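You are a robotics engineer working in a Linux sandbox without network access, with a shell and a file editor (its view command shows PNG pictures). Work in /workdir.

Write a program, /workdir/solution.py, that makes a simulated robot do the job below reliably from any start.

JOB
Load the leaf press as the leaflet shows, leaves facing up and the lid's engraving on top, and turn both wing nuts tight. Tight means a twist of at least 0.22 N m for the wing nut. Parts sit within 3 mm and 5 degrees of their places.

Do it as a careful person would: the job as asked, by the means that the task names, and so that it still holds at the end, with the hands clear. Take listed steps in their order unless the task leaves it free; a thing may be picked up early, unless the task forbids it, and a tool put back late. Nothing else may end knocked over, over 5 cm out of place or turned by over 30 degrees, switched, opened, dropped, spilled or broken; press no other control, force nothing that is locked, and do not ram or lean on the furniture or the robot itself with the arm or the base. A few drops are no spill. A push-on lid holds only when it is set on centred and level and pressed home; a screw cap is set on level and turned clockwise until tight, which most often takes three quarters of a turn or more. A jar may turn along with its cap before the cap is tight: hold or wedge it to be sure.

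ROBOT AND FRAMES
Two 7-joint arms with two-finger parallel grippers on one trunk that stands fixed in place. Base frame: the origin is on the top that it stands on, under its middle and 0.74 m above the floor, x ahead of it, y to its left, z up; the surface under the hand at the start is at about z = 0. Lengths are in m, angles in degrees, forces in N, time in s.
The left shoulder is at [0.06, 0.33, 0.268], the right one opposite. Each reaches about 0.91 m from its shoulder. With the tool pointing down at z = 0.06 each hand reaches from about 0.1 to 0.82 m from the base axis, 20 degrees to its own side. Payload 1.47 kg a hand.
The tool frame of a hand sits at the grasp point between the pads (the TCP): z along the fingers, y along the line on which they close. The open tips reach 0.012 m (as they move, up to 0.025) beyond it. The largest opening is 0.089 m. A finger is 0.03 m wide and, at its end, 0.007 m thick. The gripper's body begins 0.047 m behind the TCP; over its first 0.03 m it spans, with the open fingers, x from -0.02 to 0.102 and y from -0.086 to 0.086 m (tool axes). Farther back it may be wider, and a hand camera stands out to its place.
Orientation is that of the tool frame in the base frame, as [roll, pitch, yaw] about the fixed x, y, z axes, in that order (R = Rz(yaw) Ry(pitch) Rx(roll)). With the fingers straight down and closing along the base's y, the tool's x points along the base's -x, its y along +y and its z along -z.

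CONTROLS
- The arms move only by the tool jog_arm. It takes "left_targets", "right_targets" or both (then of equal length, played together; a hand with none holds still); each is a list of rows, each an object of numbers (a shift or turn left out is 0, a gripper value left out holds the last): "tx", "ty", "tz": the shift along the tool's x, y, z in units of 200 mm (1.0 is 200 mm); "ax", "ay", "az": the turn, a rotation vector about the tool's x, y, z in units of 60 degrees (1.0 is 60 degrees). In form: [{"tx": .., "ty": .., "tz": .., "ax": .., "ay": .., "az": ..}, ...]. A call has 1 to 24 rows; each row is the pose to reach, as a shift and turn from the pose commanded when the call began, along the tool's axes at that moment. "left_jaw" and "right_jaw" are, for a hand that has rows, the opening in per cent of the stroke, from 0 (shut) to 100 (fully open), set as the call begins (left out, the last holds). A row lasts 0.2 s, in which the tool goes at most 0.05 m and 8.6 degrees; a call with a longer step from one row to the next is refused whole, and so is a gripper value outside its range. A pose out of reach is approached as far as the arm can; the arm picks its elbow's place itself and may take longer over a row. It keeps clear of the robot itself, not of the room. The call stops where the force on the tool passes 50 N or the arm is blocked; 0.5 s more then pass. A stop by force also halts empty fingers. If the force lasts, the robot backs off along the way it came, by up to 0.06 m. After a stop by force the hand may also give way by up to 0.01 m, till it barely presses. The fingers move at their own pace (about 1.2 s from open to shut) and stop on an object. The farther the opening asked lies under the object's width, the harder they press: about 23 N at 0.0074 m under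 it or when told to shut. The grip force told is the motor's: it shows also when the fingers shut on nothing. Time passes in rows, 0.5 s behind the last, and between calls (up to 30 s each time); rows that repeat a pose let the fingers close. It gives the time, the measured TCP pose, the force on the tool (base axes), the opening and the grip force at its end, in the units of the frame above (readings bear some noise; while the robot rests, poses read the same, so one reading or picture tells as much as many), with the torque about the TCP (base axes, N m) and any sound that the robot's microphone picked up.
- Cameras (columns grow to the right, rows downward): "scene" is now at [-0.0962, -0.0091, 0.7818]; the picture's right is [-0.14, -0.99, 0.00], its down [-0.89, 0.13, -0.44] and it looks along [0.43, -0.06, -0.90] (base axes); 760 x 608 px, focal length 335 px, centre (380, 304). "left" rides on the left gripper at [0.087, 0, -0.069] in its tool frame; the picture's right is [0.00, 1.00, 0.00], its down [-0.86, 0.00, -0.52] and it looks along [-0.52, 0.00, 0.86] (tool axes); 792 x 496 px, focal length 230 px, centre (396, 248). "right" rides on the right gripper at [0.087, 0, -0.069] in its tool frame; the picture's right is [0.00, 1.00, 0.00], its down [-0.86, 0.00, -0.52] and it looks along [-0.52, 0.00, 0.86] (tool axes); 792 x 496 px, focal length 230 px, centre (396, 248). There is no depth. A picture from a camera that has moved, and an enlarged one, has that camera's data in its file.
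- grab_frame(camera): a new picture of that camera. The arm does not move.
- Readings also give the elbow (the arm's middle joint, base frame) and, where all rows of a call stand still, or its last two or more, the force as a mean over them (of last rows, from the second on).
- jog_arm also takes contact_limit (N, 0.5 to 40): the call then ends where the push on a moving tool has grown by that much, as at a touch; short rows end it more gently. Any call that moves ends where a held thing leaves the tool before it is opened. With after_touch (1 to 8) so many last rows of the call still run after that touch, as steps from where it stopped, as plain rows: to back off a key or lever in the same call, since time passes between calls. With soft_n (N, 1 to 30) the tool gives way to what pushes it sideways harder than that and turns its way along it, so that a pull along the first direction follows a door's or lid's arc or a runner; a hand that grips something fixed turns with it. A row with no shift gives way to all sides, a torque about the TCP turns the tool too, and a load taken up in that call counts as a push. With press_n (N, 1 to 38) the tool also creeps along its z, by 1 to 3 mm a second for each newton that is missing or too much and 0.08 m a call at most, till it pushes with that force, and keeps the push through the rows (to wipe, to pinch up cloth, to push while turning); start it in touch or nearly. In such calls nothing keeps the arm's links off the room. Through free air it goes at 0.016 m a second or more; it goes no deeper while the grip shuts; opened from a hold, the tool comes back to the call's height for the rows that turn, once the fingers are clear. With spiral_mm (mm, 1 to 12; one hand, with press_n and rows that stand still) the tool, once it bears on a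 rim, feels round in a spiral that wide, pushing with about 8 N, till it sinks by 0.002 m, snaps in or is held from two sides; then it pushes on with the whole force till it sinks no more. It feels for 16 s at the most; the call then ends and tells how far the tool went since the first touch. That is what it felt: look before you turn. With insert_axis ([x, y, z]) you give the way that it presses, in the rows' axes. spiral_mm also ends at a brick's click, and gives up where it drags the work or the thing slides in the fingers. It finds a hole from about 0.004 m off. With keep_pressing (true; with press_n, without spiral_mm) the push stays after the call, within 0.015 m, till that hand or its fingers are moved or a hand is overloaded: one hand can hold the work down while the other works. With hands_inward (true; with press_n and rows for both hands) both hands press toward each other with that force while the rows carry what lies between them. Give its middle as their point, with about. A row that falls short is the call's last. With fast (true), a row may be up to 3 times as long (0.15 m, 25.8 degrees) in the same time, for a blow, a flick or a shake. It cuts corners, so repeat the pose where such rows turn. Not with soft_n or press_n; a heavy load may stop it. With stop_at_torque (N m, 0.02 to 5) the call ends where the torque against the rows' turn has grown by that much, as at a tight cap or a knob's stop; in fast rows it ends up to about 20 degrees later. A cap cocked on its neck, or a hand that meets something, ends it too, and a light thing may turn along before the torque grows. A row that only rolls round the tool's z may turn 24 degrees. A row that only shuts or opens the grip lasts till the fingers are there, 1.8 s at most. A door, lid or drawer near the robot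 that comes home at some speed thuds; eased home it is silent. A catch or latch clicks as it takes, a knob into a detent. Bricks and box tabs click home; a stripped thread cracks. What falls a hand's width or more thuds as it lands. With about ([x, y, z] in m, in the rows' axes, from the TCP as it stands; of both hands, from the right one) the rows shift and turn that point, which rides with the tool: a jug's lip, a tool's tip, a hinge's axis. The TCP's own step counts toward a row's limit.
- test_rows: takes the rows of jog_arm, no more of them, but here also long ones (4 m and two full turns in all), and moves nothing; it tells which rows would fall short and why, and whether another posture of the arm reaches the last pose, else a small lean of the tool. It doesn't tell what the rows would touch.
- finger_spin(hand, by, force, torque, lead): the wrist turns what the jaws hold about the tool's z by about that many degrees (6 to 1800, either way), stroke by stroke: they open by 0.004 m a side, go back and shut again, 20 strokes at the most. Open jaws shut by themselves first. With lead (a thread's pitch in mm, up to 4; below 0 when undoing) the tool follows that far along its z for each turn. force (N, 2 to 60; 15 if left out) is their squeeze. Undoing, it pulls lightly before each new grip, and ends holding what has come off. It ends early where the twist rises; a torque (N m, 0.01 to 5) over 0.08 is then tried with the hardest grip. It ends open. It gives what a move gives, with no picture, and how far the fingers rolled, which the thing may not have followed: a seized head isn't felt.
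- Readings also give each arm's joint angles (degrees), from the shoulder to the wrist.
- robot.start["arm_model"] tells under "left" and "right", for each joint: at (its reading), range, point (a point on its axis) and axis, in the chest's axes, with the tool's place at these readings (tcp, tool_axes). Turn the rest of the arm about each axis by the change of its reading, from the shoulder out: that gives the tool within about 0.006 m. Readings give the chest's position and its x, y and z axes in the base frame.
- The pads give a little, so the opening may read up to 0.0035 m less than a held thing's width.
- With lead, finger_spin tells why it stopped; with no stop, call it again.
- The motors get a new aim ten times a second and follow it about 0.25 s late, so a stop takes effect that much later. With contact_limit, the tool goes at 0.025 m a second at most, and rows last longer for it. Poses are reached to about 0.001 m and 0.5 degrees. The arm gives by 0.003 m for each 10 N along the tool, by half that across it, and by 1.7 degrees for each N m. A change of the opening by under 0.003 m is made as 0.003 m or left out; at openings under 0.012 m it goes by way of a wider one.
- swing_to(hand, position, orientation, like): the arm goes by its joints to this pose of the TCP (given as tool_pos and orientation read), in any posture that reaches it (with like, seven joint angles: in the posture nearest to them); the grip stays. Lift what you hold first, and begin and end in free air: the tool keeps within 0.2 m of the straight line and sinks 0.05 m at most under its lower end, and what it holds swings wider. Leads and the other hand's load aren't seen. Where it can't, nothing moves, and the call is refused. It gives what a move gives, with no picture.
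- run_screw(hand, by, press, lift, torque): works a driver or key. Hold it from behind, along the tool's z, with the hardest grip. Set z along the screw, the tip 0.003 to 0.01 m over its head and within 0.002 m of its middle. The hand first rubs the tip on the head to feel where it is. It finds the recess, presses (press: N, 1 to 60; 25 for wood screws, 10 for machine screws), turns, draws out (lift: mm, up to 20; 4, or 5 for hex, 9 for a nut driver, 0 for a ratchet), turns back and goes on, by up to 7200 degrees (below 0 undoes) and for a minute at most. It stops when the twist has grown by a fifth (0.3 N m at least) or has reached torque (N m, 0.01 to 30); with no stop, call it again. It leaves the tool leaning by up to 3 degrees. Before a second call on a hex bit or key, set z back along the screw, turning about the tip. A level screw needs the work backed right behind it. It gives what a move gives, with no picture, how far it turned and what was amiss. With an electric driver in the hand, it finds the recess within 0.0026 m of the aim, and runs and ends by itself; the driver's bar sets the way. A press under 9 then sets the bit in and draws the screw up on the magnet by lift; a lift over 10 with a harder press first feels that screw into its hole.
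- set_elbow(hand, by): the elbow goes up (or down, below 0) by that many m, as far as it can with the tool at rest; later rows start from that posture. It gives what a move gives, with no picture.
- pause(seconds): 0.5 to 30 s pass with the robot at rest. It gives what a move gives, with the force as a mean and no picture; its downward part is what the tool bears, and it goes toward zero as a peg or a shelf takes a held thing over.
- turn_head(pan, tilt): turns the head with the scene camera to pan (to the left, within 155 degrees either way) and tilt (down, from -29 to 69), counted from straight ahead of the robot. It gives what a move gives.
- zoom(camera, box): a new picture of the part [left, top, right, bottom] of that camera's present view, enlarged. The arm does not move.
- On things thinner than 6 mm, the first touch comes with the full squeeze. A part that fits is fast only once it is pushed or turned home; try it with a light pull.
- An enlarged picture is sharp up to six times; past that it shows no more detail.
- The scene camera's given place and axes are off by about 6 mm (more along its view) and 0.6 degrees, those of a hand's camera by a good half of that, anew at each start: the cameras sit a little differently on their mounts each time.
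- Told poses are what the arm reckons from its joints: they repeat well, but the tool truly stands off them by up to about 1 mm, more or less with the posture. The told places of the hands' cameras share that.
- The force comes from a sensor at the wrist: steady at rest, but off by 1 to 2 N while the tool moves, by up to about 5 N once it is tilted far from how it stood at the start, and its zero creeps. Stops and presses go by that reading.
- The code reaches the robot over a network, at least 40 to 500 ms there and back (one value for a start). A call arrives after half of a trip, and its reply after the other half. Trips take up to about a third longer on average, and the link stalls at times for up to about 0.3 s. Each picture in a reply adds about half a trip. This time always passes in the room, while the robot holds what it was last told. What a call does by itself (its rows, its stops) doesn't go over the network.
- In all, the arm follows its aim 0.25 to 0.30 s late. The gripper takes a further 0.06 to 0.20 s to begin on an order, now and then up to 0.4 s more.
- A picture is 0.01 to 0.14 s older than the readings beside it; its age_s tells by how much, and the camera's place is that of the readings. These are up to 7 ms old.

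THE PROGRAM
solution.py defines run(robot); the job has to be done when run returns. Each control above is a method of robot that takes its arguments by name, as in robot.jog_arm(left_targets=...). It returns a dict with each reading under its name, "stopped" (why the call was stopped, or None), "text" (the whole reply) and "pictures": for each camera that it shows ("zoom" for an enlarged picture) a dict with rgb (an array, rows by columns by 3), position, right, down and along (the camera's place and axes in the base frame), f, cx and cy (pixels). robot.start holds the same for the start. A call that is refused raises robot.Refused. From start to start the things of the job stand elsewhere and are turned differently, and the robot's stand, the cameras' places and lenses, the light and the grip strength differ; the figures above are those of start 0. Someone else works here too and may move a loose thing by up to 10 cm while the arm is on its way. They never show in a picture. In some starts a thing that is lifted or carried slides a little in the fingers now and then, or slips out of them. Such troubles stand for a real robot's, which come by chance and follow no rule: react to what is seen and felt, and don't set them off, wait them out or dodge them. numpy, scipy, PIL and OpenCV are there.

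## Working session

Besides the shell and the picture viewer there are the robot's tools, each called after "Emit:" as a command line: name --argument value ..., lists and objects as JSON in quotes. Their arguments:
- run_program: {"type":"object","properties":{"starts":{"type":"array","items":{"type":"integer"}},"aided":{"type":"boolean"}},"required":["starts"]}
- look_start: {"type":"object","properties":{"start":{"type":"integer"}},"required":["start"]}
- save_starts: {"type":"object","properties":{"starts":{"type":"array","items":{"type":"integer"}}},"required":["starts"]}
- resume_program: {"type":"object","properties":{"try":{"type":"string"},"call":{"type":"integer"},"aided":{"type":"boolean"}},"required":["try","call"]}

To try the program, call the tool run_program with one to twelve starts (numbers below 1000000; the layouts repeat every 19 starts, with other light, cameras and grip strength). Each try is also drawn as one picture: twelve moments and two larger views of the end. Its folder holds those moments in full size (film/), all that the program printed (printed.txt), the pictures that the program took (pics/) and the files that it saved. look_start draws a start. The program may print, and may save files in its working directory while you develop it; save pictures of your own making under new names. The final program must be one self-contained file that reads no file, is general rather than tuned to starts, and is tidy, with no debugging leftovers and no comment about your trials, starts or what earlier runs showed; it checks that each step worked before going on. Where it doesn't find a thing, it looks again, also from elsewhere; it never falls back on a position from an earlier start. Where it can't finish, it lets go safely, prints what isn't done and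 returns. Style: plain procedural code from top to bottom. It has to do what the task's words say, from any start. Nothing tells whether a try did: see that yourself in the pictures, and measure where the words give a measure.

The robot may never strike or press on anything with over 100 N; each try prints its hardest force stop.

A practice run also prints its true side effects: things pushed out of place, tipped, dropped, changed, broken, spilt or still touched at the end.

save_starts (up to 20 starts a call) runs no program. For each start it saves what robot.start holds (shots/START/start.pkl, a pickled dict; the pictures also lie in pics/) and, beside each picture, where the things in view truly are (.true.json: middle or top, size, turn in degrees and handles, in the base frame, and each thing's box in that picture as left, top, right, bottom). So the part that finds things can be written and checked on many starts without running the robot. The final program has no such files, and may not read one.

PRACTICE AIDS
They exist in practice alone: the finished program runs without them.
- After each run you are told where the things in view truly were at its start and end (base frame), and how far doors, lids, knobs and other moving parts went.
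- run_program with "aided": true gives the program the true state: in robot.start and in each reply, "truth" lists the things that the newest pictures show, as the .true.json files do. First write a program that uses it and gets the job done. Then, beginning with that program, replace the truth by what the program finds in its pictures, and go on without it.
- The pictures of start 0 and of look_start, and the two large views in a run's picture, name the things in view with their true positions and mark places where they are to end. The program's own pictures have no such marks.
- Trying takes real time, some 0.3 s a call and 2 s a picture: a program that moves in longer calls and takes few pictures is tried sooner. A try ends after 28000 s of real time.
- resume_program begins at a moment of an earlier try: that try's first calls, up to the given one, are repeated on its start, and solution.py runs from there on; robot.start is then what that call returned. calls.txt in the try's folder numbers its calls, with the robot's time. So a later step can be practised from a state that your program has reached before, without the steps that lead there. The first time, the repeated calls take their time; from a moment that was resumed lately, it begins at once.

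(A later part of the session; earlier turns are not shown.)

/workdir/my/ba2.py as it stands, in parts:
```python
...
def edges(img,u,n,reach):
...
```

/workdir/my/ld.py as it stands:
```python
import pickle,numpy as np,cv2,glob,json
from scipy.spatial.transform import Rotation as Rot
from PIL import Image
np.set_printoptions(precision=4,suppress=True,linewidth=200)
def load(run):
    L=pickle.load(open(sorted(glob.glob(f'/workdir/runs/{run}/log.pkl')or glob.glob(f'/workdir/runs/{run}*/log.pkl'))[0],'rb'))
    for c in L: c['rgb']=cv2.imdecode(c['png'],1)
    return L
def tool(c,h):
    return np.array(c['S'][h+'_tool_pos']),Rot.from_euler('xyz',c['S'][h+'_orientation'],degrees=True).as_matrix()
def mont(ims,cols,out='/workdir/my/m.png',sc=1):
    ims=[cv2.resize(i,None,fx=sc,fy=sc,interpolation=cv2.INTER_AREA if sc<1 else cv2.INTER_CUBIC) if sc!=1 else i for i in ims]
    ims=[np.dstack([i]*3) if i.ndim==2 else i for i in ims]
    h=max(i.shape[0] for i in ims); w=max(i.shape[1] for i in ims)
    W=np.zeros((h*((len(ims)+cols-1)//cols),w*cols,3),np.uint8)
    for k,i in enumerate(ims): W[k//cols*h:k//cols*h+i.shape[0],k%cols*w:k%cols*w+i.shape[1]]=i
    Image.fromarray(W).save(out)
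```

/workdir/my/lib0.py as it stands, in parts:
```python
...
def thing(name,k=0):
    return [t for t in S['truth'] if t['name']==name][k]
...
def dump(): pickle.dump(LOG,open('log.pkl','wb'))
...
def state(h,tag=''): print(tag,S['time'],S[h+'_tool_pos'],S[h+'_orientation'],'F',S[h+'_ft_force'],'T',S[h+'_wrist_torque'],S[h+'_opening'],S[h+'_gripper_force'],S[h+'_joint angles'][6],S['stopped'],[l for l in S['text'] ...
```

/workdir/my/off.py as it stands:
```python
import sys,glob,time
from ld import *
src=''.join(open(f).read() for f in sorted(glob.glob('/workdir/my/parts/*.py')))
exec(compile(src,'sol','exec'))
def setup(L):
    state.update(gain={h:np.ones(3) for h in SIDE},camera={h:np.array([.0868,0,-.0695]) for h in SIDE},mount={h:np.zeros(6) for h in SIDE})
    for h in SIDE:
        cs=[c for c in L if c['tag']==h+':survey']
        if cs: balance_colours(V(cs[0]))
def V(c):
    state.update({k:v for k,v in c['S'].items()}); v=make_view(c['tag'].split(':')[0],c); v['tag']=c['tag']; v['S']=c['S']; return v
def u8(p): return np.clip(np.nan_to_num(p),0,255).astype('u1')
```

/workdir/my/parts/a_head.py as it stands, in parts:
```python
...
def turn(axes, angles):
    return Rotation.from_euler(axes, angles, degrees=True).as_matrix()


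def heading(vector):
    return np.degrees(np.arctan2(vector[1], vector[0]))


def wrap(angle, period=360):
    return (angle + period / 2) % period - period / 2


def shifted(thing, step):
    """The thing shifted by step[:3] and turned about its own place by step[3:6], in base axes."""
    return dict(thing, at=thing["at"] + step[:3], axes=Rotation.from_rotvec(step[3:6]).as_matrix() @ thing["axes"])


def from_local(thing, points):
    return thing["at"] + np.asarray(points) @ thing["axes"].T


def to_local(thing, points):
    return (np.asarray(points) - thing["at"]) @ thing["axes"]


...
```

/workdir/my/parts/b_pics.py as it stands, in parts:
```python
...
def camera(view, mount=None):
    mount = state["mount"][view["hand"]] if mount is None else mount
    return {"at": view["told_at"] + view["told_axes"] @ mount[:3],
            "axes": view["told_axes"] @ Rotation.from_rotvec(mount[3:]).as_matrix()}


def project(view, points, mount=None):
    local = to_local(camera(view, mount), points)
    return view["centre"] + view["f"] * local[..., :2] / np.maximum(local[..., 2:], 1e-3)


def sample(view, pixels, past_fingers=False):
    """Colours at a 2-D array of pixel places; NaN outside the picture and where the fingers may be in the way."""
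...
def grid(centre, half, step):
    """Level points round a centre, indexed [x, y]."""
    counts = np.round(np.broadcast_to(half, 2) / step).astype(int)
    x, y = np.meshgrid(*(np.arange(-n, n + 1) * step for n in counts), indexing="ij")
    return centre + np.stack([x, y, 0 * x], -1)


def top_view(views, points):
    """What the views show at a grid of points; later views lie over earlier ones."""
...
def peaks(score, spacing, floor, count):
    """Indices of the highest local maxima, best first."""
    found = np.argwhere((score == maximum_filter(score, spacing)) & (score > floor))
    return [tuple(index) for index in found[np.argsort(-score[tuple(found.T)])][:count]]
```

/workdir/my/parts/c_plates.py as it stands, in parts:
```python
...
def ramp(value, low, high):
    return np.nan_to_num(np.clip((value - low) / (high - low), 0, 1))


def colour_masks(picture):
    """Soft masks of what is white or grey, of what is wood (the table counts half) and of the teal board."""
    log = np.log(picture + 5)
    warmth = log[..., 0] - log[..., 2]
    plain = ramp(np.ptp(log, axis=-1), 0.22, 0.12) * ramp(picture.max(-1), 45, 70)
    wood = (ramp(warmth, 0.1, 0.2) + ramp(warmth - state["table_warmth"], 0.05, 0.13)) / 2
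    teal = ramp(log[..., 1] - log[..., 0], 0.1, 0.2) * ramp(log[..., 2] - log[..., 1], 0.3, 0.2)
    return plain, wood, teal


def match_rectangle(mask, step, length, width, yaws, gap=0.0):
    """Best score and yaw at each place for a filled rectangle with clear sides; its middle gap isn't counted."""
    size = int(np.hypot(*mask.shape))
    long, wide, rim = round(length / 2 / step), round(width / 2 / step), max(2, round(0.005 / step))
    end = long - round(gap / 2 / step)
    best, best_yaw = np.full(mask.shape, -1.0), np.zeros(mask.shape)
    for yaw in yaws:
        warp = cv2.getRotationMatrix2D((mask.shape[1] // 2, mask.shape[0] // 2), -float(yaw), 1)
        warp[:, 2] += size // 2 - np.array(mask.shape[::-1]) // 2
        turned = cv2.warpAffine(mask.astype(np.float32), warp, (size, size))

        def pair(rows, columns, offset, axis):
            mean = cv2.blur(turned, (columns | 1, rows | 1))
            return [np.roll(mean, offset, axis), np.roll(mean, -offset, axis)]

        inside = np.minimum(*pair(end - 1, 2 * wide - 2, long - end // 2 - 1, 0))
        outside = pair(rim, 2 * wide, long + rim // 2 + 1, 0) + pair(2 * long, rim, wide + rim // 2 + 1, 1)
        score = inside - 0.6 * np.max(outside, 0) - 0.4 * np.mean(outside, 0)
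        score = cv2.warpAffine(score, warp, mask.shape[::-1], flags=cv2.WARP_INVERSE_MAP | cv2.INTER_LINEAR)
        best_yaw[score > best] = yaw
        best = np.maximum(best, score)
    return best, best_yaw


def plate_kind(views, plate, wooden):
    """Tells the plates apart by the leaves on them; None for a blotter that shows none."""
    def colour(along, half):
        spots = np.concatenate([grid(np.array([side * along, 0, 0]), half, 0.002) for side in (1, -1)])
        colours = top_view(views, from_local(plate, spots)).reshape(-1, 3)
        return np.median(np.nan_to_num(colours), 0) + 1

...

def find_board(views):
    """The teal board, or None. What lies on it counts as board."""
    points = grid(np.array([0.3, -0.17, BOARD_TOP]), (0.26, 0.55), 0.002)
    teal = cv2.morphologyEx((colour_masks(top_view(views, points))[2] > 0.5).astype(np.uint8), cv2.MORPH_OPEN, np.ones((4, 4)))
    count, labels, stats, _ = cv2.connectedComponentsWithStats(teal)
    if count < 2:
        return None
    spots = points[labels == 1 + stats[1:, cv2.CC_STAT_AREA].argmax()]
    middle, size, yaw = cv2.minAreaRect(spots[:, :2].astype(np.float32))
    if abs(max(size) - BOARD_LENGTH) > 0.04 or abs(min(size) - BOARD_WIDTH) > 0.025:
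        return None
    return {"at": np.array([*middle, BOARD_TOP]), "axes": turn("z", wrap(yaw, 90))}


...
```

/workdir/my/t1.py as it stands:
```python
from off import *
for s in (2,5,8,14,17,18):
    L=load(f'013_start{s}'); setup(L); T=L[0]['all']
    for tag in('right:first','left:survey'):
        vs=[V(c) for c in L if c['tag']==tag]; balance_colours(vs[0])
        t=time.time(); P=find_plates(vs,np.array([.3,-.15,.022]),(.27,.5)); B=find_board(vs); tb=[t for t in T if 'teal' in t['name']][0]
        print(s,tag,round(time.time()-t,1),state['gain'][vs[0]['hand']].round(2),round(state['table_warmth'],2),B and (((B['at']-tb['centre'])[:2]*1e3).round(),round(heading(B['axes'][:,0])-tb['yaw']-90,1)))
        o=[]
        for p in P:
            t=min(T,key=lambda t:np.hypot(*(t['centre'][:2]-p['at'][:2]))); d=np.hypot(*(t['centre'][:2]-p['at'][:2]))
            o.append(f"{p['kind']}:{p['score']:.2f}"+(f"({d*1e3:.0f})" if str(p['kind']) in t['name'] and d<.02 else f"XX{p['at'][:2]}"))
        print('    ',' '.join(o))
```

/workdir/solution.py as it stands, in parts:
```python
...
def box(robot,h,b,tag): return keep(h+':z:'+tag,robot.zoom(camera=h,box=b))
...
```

```bash
cd /workdir/my; python - <<'E'
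s=open('parts/c_plates.py').read()
a=s.index('def colour_masks'); b=s.index('def find_board')
new='''def colour_masks(picture):
    """Soft masks of the colours that matter. The table, paler than the press, counts half as wood."""
    log = np.log(picture + 5)
    red, green, blue = np.moveaxis(log, -1, 0)
    masks = {"plain": ramp(np.ptp(log, axis=-1), 0.22, 0.12) * ramp(picture.max(-1), 45, 70),
             "teal": ramp(green - red, 0.1, 0.2) * ramp(blue - green, 0.3, 0.2) * ramp(blue - green, -0.2, -0.1),
             "red": ramp(red - green, 0.45, 0.6),
             "yellow": ramp(green - blue, 0.5, 0.7) * ramp(red - green, 0.0, 0.08),
             "green": ramp(green - blue, 0.15, 0.3) * ramp(green - red, 0.05, 0.15)}
    leaves = np.maximum.reduce([masks["red"], masks["yellow"], masks["green"]])
    masks["paper"] = np.maximum(masks["plain"], cv2.dilate(leaves, np.ones((3, 3))))
    warm = (ramp(red - blue, 0.1, 0.2) + ramp(red - blue - state["table_warmth"], 0.05, 0.13)) / 2
    masks["wood"] = warm * (1 - leaves)
    return masks


def find_plates(views, centre, half):
    """The plates that lie about a centre, at about its height; of each kind the best match comes first."""
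    step = 0.002
    points = grid(centre, half, step)
    picture = top_view(views, points)
    masks = dict(colour_masks(picture), light=np.nan_to_num(np.log(picture[..., 0] + 5)))
    shape, size = picture.shape[:2], int(np.hypot(*picture.shape[:2]))
    kinds = {"red": 0.4, "yellow": 0.4, "green": 0.4, "felt": 0.4, "lid": 0.2, "base": 0.17}
    best = {kind: np.zeros((2, *shape)) for kind in kinds}
    for yaw in range(0, 180, 3):
        warp = cv2.getRotationMatrix2D((shape[1] // 2, shape[0] // 2), -yaw, 1)
        warp[:, 2] += size // 2 - np.array(shape[::-1]) // 2
        turned = {name: cv2.warpAffine(mask.astype(np.float32), warp, (size, size)) for name, mask in masks.items()}

        def means(name, box, offsets, axis=0):
            mean = cv2.blur(turned[name], (round(box[1] / step) | 1, round(box[0] / step) | 1))
            return [np.roll(mean, round(offset / step), axis) for offset in offsets]

        def leaves(name):
            return means(name, (0.014, 0.014), (-0.026, 0.026))

        def filled(name):
            inside = means(name, (0.032, 0.048), (-0.07, -0.035, 0, 0.035, 0.07))
            outside = means(name, (0.006, 0.05), (-0.098, 0.098)) + means(name, (0.17, 0.006), (-0.034, 0.034), 1)
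            return np.min(inside, 0) - 0.5 * np.max(outside, 0) - 0.5 * np.mean(outside, 0)

        paper, wood = filled("paper"), filled("wood")
        face = np.min(means("light", (0.01, 0.04), (-0.056, 0.056)), 0)
        engraved = ramp(face - np.max(leaves("light"), 0), 0.1, 0.45)
        scores = {kind: paper * np.min(leaves(kind), 0) for kind in ("red", "yellow", "green")}
        scores.update(felt=paper * np.min(leaves("plain"), 0) * (face < np.log(185)),
                      lid=wood * engraved, base=wood * (1 - engraved))
        for kind, score in scores.items():
            score = cv2.warpAffine(score.astype(np.float32), warp, shape[::-1], flags=cv2.WARP_INVERSE_MAP | cv2.INTER_LINEAR)
            best[kind][1][score > best[kind][0]] = yaw
            best[kind][0] = np.maximum(best[kind][0], score)
    plates = []
    for kind, floor in kinds.items():
        score, yaw = best[kind]
        for index in peaks(gaussian_filter(score, 0.8), 21, floor, 4):
            if not any(np.all(np.abs(to_local(other, points[index])[:2]) < (0.1, 0.02)) for other in plates):
                plates.append({"kind": kind, "at": points[index], "axes": turn("z", yaw[index]), "score": score[index]})
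    return plates


'''
s=s[:a]+new+s[b:]
s=s.replace('colour_masks(top_view(views, points))[2]','colour_masks(top_view(views, points))["teal"]')
open('parts/c_plates.py','w').write(s)
E
python t1.py | cut -c1-330
```

```text
2 right:first 2.9 [0.94 0.96 0.99] 0.31 (array([6., 8.]), np.float64(0.3))
     red:0.94(6) yellow:0.81(5) green:1.00(6) felt:0.98(7) felt:0.98(4) lid:0.88(9) base:0.30XX[ 0.146 -0.136] base:0.19XX[0.146 0.262] base:0.18XX[0.492 0.26 ]
2 left:survey 2.5 [0.99 1.01 1.03] 0.32 (array([-2., 11.]), np.float64(0.0))
     red:0.95(6) yellow:0.76(10) green:0.98(6) felt:0.99(10) felt:0.97(5) lid:0.95(11) base:0.25XX[ 0.15 -0.12] base:0.19XX[0.154 0.262]
5 right:first 2.4 [1.05 1.09 1.17] 0.33 (array([1., 4.]), np.float64(-0.2))
     red:0.92(4) yellow:0.82(4) green:0.95(3) felt:0.98(3) felt:0.93(4) lid:0.58(7) base:0.70(3) base:0.21XX[0.144 0.264]
5 left:survey 3.1 [1.09 1.06 1.1 ] 0.32 (array([1., 8.]), np.float64(-0.2))
     red:0.97(5) yellow:0.91(4) green:0.97(4) felt:0.97(4) felt:0.95(4) lid:0.64(6) base:0.73(7) base:0.22XX[0.154 0.258]
8 right:first 2.5 [1.03 1.06 1.09] 0.31 (array([-3.,  4.]), np.float64(-0.3))
     red:0.94(7) yellow:0.75(4) green:0.98(8) felt:0.98(7) felt:0.96(5) lid:0.61(10) base:0.78(5) base:0.23XX[0.158 0.258] base:0.20XX[ 0.516 -0.052]
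8 left:survey 2.2 [1.1  1.12 1.09] 0.31 (array([ 3., -3.]), np.float64(-0.2))
     red:0.93(9) yellow:0.82(4) green:0.96(10) felt:0.99(3) felt:0.94(11) lid:0.64(2) base:0.76(4) base:0.24XX[0.16  0.254] base:0.22XX[ 0.512 -0.384]
14 right:first 2.2 [0.98 1.02 1.09] 0.33 (array([4., 6.]), np.float64(0.0))
     red:0.98(1) yellow:0.93(6) green:0.98(3) felt:0.97(0) felt:0.97(7) lid:0.50(11) base:0.87(3) base:0.21XX[0.166 0.266]
14 left:survey 2.8 [0.95 0.96 0.99] 0.36 (array([3., 6.]), np.float64(0.7))
     red:0.96(4) yellow:0.85(2) green:0.98(4) felt:0.99(4) felt:0.97(6) lid:0.65(3) base:0.79(5) base:0.22XX[0.484 0.264] base:0.19XX[0.166 0.264]
17 right:first 3.6 [0.98 1.   1.05] 0.4 (array([0., 4.]), np.float64(-1.0))
     red:0.97(5) yellow:0.92(4) green:0.97(5) felt:0.98(1) felt:0.98(5) felt:0.42XX[0.206 0.262] lid:0.80(8) base:0.77(5) base:0.21XX[0.146 0.262] base:0.20XX[ 0.522 -0.566]
17 left:survey 2.9 [1.05 1.11 1.22] 0.36 (array([ 8., -1.]), np.float64(-0.2))
     red:0.95(10) yellow:0.90(1) green:0.96(12) felt:0.99(5) felt:0.94(10) felt:0.43XX[0.204 0.264] lid:0.56(5) base:0.71(6) base:0.24XX[0.152 0.258] base:0.21XX[0.5   0.256]
18 right:first 2.5 [1.   1.03 1.08] 0.35 (array([ 6., -3.]), np.float64(-0.2))
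     red:0.94(9) yellow:0.76(3) green:0.96(9) felt:0.98(5) felt:0.96(7) lid:0.58(2) base:0.61(4)
18 left:survey 3.2 [0.98 1.04 1.11] 0.35 (array([4., 4.]), np.float64(0.3))
     red:0.96(2) yellow:0.89(4) green:0.95(3) felt:0.98(4) felt:0.95(3) lid:0.58(7) base:0.58(5) base:0.19XX[0.224 0.154]
```

```bash
cd /workdir/my; cat > parts/d_edges.py <<'E'
# ---------------------------------------------------------------- fitting outlines to edges

def outline(length, width, holes=False):
    """Points on a rectangle's sides, and on the plates' holes, with their outward normals."""
    rows = []
    for side in (1, -1):
        rows += [(x, side * width / 2, 0, 0, side, 0) for x in np.linspace(0.01 - length / 2, length / 2 - 0.01, 41)]
        rows += [(side * length / 2, y, 0, side, 0, 0) for y in np.linspace(0.009 - width / 2, width / 2 - 0.009, 15)]
        for angle in np.radians(range(0, 360, 20)) if holes else ():
            x, y = np.cos(angle), np.sin(angle)
            rows.append((side * BOLT_SPACING / 2 + 0.00375 * x, 0.00375 * y, 0, -x, -y, 0))
    return np.array(rows, float)


def find_edges(view, thing, shape, reach, mount=None, past_fingers=False):
    """Searches across each outline point for the place where the colour changes most."""
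    points, normals = from_local(thing, shape[:, :3]), shape[:, 3:] @ thing["axes"].T
    tangents = np.cross(thing["axes"][:, 2], normals)
    offsets = np.linspace(-1.6 * reach, 1.6 * reach, 65)
    lines = points[:, None] + offsets[:, None] * normals[:, None]
    colours = np.mean([sample(view, project(view, lines + shift * tangents[:, None], mount), past_fingers)
                       for shift in (-0.0006, 0, 0.0006)], 0)
    pixels, along, across = (project(view, points + 1e-4 * way, mount) for way in (0, tangents, normals))
    direction = (along - pixels)[:, ::-1] * [1, -1]
    direction /= np.linalg.norm(direction, axis=1, keepdims=True) + 1e-9
    scale = np.sum((across - pixels) * direction, 1) * 1e4
    spread = np.clip(max(0.0003, 0.7 / np.median(np.abs(scale))) / (offsets[1] - offsets[0]), 1.5, 6)
    change = np.linalg.norm(gaussian_filter1d(colours, spread, 1, order=1), axis=2)[:, 11:-11] * spread * 2.5
    good = np.isfinite(change).all(1)
    change = np.nan_to_num(change)
    best = change.argmax(1)
    good &= (best > 0) & (best < change.shape[1] - 1) & (change.max(1) > 12)
    before, peak, after = (change[good, best[good] + shift] for shift in (-1, 0, 1))
    found = offsets[11] + (best[good] + (after - before) / (4 * peak - 2 * before - 2 * after + 1e-9)) * (offsets[1] - offsets[0])
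    side_shows = np.sum((camera(view, mount)["at"] - points) * normals, 1)[good] > 0
    return {"shape": shape[good], "weight": np.where(side_shows, 0.35, 1.0), "scale": scale[good], "direction": direction[good],
            "pixels": project(view, points[good] + found[:, None] * normals[good], mount)}


def edge_gaps(view, thing, edges, bloom, mount=None):
    """How far, in metres, the outline lies outside the edges found. Bright things look wider by bloom."""
    pixels = project(view, from_local(thing, edges["shape"][:, :3]), mount)
    return np.sum((pixels - edges["pixels"]) * edges["direction"], 1) / edges["scale"] + bloom


def tempered(gaps, tolerance):
    return np.sign(gaps) * np.sqrt(np.log1p((gaps / tolerance) ** 2))


def fit_outline(views, thing, shape, reaches, leeway, past_fingers=False):
    """Moves a thing, within about its leeway in six coordinates, till its outline lies on the edges in the views."""
    leeway, step = np.r_[leeway, 0.0002], np.zeros(7)
    for reach in reaches:
        found = [find_edges(view, shifted(thing, step * leeway), shape, reach, None, past_fingers) for view in views]

        def gaps(step):
            moved = shifted(thing, step * leeway)
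            return np.concatenate([edge_gaps(view, moved, edges, step[6] * leeway[6]) for view, edges in zip(views, found)])

        weight = np.concatenate([edges["weight"] for edges in found])
        step = least_squares(lambda step: np.r_[weight * tempered(gaps(step), reach / 8), step], step, diff_step=None).x
    return dict(shifted(thing, step * leeway), support=np.sum(np.abs(gaps(step)) < reach / 3) / len(shape) / len(views))


def calibrate(views, plates):
    """Finds how a hand's camera truly sits on its mount from several views of plates at known heights."""
    hand, shape = views[0]["hand"], outline(LENGTH, WIDTH)
    leeway = np.r_[[0.008] * 3, [0.01] * 3, 0.0003, np.tile([0.02, 0.02, 0.1], len(plates))]
    step = np.zeros(len(leeway))

    def unpack(step):
        values = step * leeway
        moved = [shifted(plate, np.array([x, y, 0, 0, 0, yaw])) for plate, (x, y, yaw) in zip(plates, values[7:].reshape(-1, 3))]
        return values[:6], values[6], moved

    stages = [(count, reach) for count in range(1, len(views) + 1) for reach in (0.014 if count < 4 else 0.008, 0.005)]
    for count, reach in stages + [(len(views), 0.003), (len(views), 0.002)]:
        mount, _, moved = unpack(step)
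        found = [(view, index, find_edges(view, plate, shape, reach, mount)) for view in views[:count] for index, plate in enumerate(moved)]
        weight = np.concatenate([edges["weight"] for _, _, edges in found])

        def gaps(step):
            mount, bloom, moved = unpack(step)
            return np.concatenate([edge_gaps(view, moved[index], edges, bloom, mount) for view, index, edges in found])

        step = least_squares(lambda step: np.r_[weight * tempered(gaps(step), reach / 6), step], step, max_nfev=12).x
    state["mount"][hand] = unpack(step)[0]
    state["dbg"] = unpack(step), np.median(np.abs(gaps(step))), len(weight)
    return np.sum(np.abs(gaps(step)) < 0.0006) / len(shape) / len(plates) / len(views)


E
cat > t3.py <<'E'
from off import *
import pickle
M={}
for s in (2,5,8,14,17,18):
    L=load(f'013_start{s}'); setup(L); T=L[0]['all']
    for h in SIDE:
        vs=[V(c) for c in L if c['tag']==h+':cal']
        P=find_plates([vs[0]],np.array([.3,vs[0]['told_at'][1],.026]),(.2,.15))
        P=[p for p in P if p['kind'] in (('red','green') if h=='right' else ('yellow','lid'))]
        for p in P: p['at']=np.r_[p['at'][:2],RISER_TOP+THICK[p['kind']]]
        t=time.time(); q=calibrate(vs,P); (m,b,mv),mad,n=state['dbg']
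        tr=[min(T,key=lambda t:np.hypot(*(t['centre'][:2]-p['at'][:2]))) for p in mv]
        print(s,h,f'{time.time()-t:.1f}s q={q:.2f}',(m[:3]*1e3).round(1),np.degrees(m[3:]).round(2),f'bloom {b*1e3:.2f} mad {mad*1e3:.2f}',n,[((p['at']-t['centre'])[:2]*1e3).round(1) for p,t in zip(mv,tr)])
        M[s,h]=m
pickle.dump(M,open('mounts.pkl','wb'))
E
python t3.py
```

```text
2 left 1.1s q=0.70 [ 4.7 -0.8 -0.2] [0.56 0.08 0.19] bloom 0.52 mad 0.14 1012 [array([-0.1,  0.8]), array([0.1, 0.5])]
2 right 1.3s q=0.81 [ 2.6  1.8 -1.9] [-0.32 -0.03  0.44] bloom 0.73 mad 0.18 1181 [array([-0.2,  1.2]), array([0.3, 1. ])]
5 left 1.2s q=0.76 [ 0.3  0.9 -3.5] [ 0.11  0.74 -0.99] bloom 0.26 mad 0.12 1086 [array([-1.4, -1.9]), array([-0.8, -0.2])]
5 right 1.1s q=0.84 [-0.3 -0.3  0.5] [ 0.21  0.33 -0.3 ] bloom 0.40 mad 0.13 1148 [array([ 0.3, -0.6]), array([0.8, 0. ])]
8 left 0.7s q=0.66 [-1.7 -0.7  0.9] [-0.27 -0.39  0.44] bloom 0.40 mad 0.14 925 [array([-0.9,  0.5]), array([-0.8,  0.1])]
8 right 0.8s q=0.82 [ 3.3 -6.1 -8.7] [-0.42 -0.39  0.89] bloom 0.63 mad 0.20 1159 [array([-0.2,  0.2]), array([-0. , -1.9])]
14 left 2.4s q=0.73 [-0.3  1.7 -8.9] [-0.16 -0.23  0.25] bloom 0.56 mad 0.15 1024 [array([-0.2,  0.6]), array([-0.1,  0.2])]
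14 right 1.6s q=0.84 [-0.9 -0.8  3.3] [-0.34 -0.03  0.66] bloom 0.36 mad 0.16 1166 [array([-0.1,  0.5]), array([-0. , -1.2])]
17 left 1.1s q=0.71 [-0.7 -1.6  6.5] [-0.4  -0.15  0.09] bloom 0.21 mad 0.11 989 [array([0.4, 0.2]), array([0.5, 0.3])]
17 right 1.1s q=0.86 [ 2.3  0.4 -2.2] [ 0.2   0.12 -0.33] bloom 0.20 mad 0.17 1166 [array([-0.9, -0.3]), array([-0.9, -0.2])]
18 left 1.0s q=0.74 [2.3 3.2 3.2] [0.35 0.01 0.12] bloom 0.28 mad 0.10 1038 [array([-0.7, -0.1]), array([-0.6, -0.6])]
18 right 1.9s q=0.84 [-2.9  3.   5. ] [-0.06 -0.02 -0.13] bloom 0.40 mad 0.15 1175 [array([ 0.1, -0.6]), array([ 0.2, -0.4])]
```

```bash
cd /workdir/my; cat >> off.py <<'E'
import pickle
def cal(s):
    L=load(f'013_start{s}'); setup(L); M=pickle.load(open('/workdir/my/mounts.pkl','rb'))
    for h in SIDE: state['mount'][h]=M[s,h]
    return L
def nutsets(s):
    L=cal(s); T=[t for t in L[0]['all'] if t['name']=='wing nut']
    vs=[V(c) for c in L if c['tag'].endswith('z:nut')]
    for k in(0,3):
        g=vs[k:k+3]
        yield g,min(T,key=lambda t:np.linalg.norm(project(g[0],np.array(t['centre']))-[396,248]))
E
cat > t4.py <<'E'
from off import *
ims=[]
for s in (2,5,8,14,17,18):
    for g,t in nutsets(s):
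        for v in g:
            p=top_view([v],grid(np.array(t['centre']),.032,.0004)); ims.append(u8(p*1.2)[::-1,::-1])
        for v in g[:2]:
            p=top_view([v],grid(np.array(t['centre']),.032,.0004)); l=np.log(cv2.GaussianBlur(p,(0,0),1)+5)
            ims.append(u8(np.dstack([128+(l[...,0]-l[...,2])*300,128+(l[...,1]-(l[...,0]+l[...,2])/2)*600,128-(l[...,0]-l[...,2])*300]))[::-1,::-1])
mont(ims,10)
E
python t4.py
```

```text
(no output)
```

View /workdir/my/m.png

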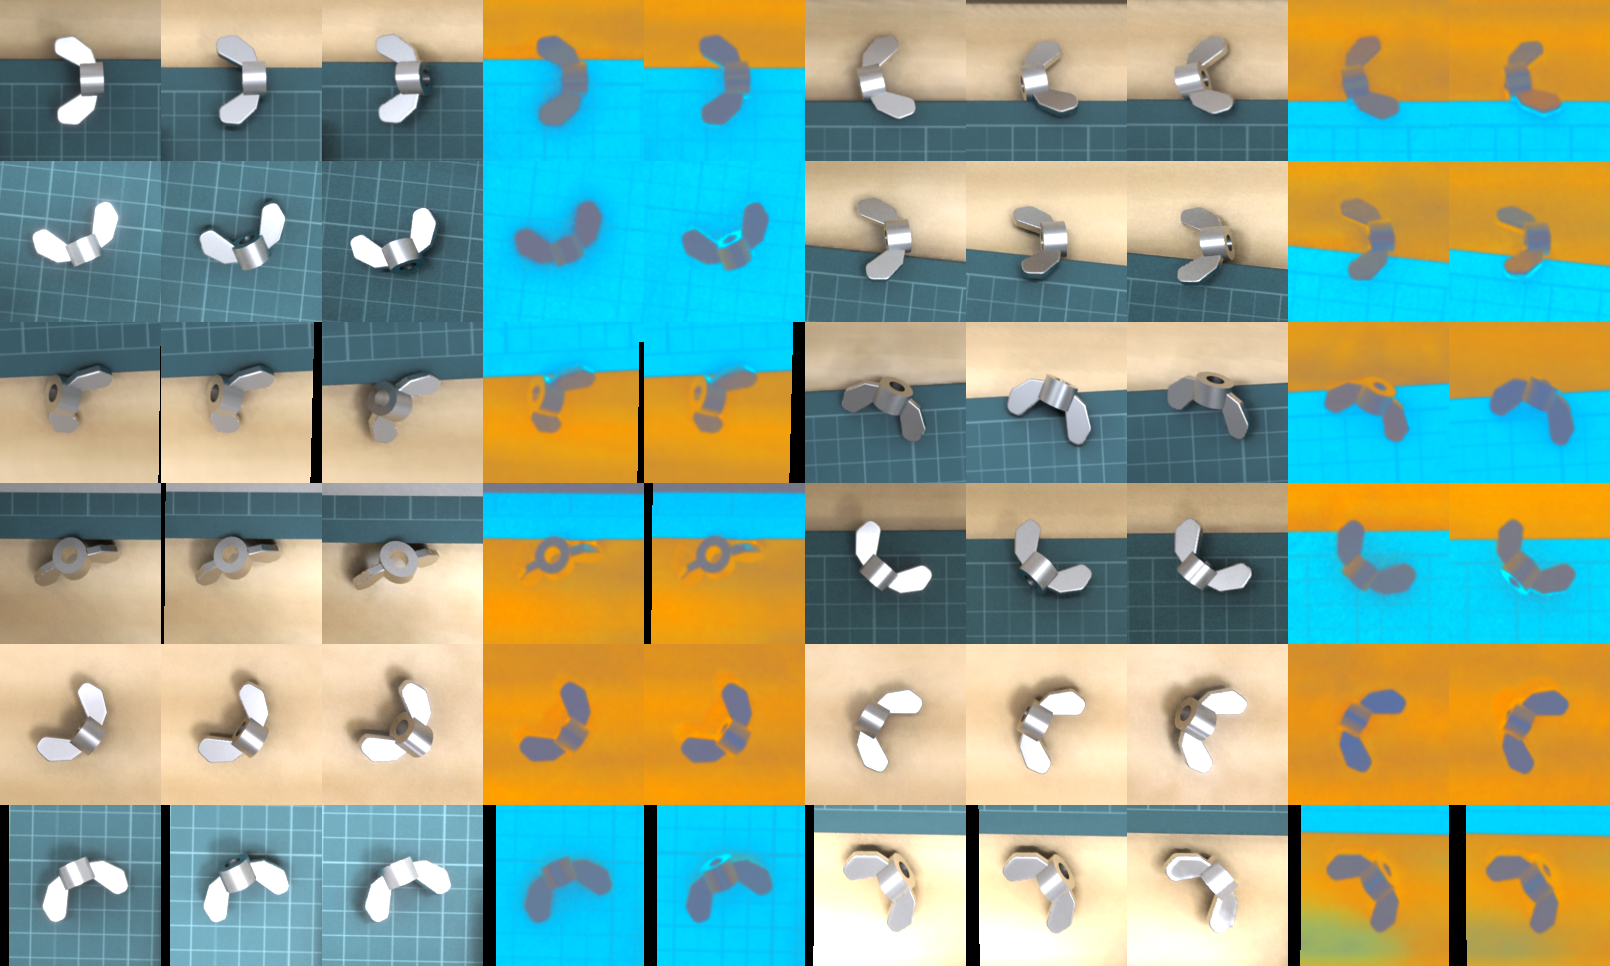

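```bash
cd /workdir/my; cat > parts/e_nuts.py <<'E'
# ---------------------------------------------------------------- the wing nuts

def nut_surface():
    """Points of a wing nut about its middle (x along the wings, z toward their tips) with normals and areas."""
    rows, step = [], 0.0017
    for side in (1, -1):
        for x in np.arange(HUB_RADIUS + step / 2, NUT_SPAN / 2, step):
            for z in np.arange(step / 2, NUT_HEIGHT, step):
                if cv2.pointPolygonTest((WING * 1e3).astype(np.float32), (x * 1e3, z * 1e3), False) > 0:
                    rows += [(side * x, face * 0.0015, z, 0, face, 0, step ** 2) for face in (1, -1)]
        for start, end in zip(WING[:-1], WING[1:]):
            length = np.linalg.norm(end - start)
            count = int(length / 0.0025) + 1
            for x, z in start + np.outer((np.arange(count) + 0.5) / count, end - start):
                rows.append((side * x, 0, z, side * (end - start)[1] / length, 0, (start - end)[0] / length, 0.003 * length / count))
    for angle in np.radians(range(9, 360, 18)):
        x, y, arc = np.cos(angle), np.sin(angle), np.radians(18)
        rows += [(HUB_RADIUS * x, HUB_RADIUS * y, part * HUB_HEIGHT, x, y, 0, HUB_RADIUS * arc * HUB_HEIGHT / 4) for part in (0.12, 0.37, 0.63, 0.88)]
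        rows += [(r * x, r * y, z, 0, 0, way, r * arc * 0.0018) for r in (0.004, 0.0058) for z, way in ((0, -1), (HUB_HEIGHT, 1))]
    return (np.array(rows) - [0, 0, NUT_HEIGHT / 2, 0, 0, 0, 0]).astype(np.float32)


NUT = nut_surface()


def metal_mask(picture, step):
    """Small things that are neither as warm as wood nor as cold as the board: steel that mirrors the ceiling."""
    smooth = cv2.GaussianBlur(picture, (0, 0), 0.8)
    warmth = np.log((smooth[..., 0] + 5) / (smooth[..., 2] + 5))
    mask = (ramp(warmth, 0.22, 0.08) * ramp(warmth, -0.24, -0.1) * ramp(smooth.max(-1), 40, 65)).astype(np.float32)
    size = round(0.017 / step) | 1
    return cv2.morphologyEx(mask, cv2.MORPH_TOPHAT, cv2.getStructuringElement(cv2.MORPH_ELLIPSE, (size, size)))


def fit_nut(views, near, floors):
    """The pose of the nut near a place, resting between two floor heights, by a random search on close views."""
    step, half = 0.0005, 0.045
    points = grid(near, half, step)
    masks = [metal_mask(top_view([view], points), step) for view in views]
    rays = [(near - camera(view)["at"]) / np.linalg.norm(near - camera(view)["at"]) for view in views]
    random = np.random.default_rng(0)

    def score(poses, blurred):
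        axes = Rotation.from_rotvec(poses[:, 3:]).as_matrix().astype(np.float32)
        spots = axes @ NUT[:, :3].T + poses[:, :3, None].astype(np.float32)
        normals = axes @ NUT[:, 3:6].T
        total = 0
        for mask, ray in zip(blurred, np.float32(rays)):
            facing = -(ray @ normals)
            area = NUT[:, 6] * np.maximum(facing, 0) * np.clip((ray[2] + 2 * facing * normals[:, 2]) / 0.35, 0, 1)
            x, y = ((spots[:, axis] - spots[:, 2] * ray[axis] / ray[2] + half) / step for axis in (0, 1))
            total = total + np.sum(area * (cv2.remap(mask, y, x, cv2.INTER_LINEAR) - 0.45), 1)
        lowest = spots[:, 2].min(1) + near[2]
        return total * 1e6 / len(views) - (np.abs(lowest - np.clip(lowest, *floors)) / 0.001) ** 2

    blob = np.mean([gaussian_filter(mask, 0.004 / step) for mask in masks], 0)
    blob *= np.exp(-np.sum((points - near) ** 2, -1) / 0.04 ** 2)
    middle = points[np.unravel_index(blob.argmax(), blob.shape)] - near
    poses = np.c_[middle + random.normal(0, (0.006, 0.006, 0.002), (6000, 3)), Rotation.random(6000, 0).as_rotvec()]
    for blur, spread, keep, copies in [(4, 1.0, 150, 8)] * 4 + [(2, 0.5, 80, 10)] * 5 + [(1, 0.25, 30, 12)] * 6 + [(0.6, 0.1, 10, 25)] * 5:
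        scores = score(poses, [gaussian_filter(mask, blur) for mask in masks])
        best = poses[np.argsort(-scores)[:keep]]
        children = np.repeat(best, copies, 0)
        children[:, :3] += random.normal(0, 0.0015 * spread, (len(children), 3))
        jolt = Rotation.from_rotvec(random.normal(0, 0.2 * spread, (len(children), 3)))
        children[:, 3:] = (jolt * Rotation.from_rotvec(children[:, 3:])).as_rotvec()
        poses = np.r_[best, children]
    return {"kind": "nut", "at": near + best[0, :3], "axes": Rotation.from_rotvec(best[0, 3:]).as_matrix(), "score": scores.max()}


E
cat > t5.py <<'E'
from off import *
ims=[]; print(len(NUT))
def drawnut(v,n,c,im):
    for side in(1,-1):
        P=from_local(n,np.c_[side*WING[:,0],0*WING[:,0],WING[:,1]-.0095]); yield P
    a=np.radians(range(0,360,15))
    for z in(0,HUB_HEIGHT): yield from_local(n,np.c_[HUB_RADIUS*np.cos(a),HUB_RADIUS*np.sin(a),0*a+z-.0095])
def shownut(v,n,w=.03):
    u=project(v,n['at']); r=v['f']*w/np.linalg.norm(camera(v)['at']-n['at']); k=80/r
    im=u8(cv2.warpAffine(v['rgb'],np.array([[k,0,80-k*(u[0]-.5)],[0,k,80-k*(u[1]-.5)]]),(160,160)))
    for P in drawnut(v,n,0,im): cv2.polylines(im,[(((project(v,P)-u)*k+80)*16).astype(np.int32)],True,(255,0,0),1,cv2.LINE_AA,4)
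    return im
if __name__=='__main__':
  for s in (2,5,8,14,17,18):
    for g,t in nutsets(s):
        c=np.array(t['centre']); t0=time.time(); lo=0 if c[2]<.012 else .009
        n=fit_nut(g,c+[.005,-.004,0],(0,.009)); A=n['axes']
        print(s,f"{time.time()-t0:.1f}s",((n['at']-c)*1e3).round(1),'wingdir',round(wrap(heading(A[:,2])+90-t['yaw'])),'span',round(wrap(heading(A[:,0])-t['yaw'],180)),'tilt',round(np.degrees(np.arccos(A[2,2]))),t['tilt'],'roll',round(np.degrees(np.arcsin(A[2,0]))),'low',round(from_local(n,NUT[:,:3])[:,2].min()*1e3,1),'score',round(n['score']))
        ims+=[shownut(v,n) for v in g]
  mont(ims,9)
E
python t5.py
```

```text
366
2 0.5s [ 0.2  0.5 -0.8] wingdir -1 span -1 tilt 85 90 roll -1 low 8.0 score 164
2 0.4s [-0.   0.5 -0.5] wingdir -1 span 0 tilt 94 95 roll 19 low 0.2 score 132
5 0.4s [ 0.6 -0.3 -1.1] wingdir 1 span 0 tilt 86 90 roll -12 low 7.7 score 135
5 0.4s [-0.4  1.3 -0.8] wingdir -2 span 1 tilt 84 85 roll 21 low -0.4 score 115
8 0.4s [ 0.2  2.1 -1.8] wingdir 10 span 5 tilt 104 112 roll 18 low -0.0 score 82
8 0.4s [-0.9 -1.8 -0.1] wingdir 1 span 0 tilt 108 117 roll 2 low 9.0 score 138
14 0.4s [ 0.5  2.7 -0.5] wingdir -3 span -3 tilt 143 138 roll 0 low -0.2 score 72
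14 0.3s [-0.1 -0.4 -0.4] wingdir 1 span 1 tilt 88 90 roll -1 low 8.7 score 165
17 0.4s [-1.4  0.4  0.1] wingdir 1 span 1 tilt 94 90 roll -4 low 0.6 score 154
17 0.4s [-0.5  0.3 -0.1] wingdir 1 span 1 tilt 86 90 roll 2 low -0.2 score 152
18 0.5s [ 0.1 -0.4 -1.1] wingdir 0 span 0 tilt 88 90 roll 3 low 7.9 score 166
18 0.5s [-0.7  0.1 -0.3] wingdir -1 span -1 tilt 87 90 roll 2 low -0.3 score 148
```

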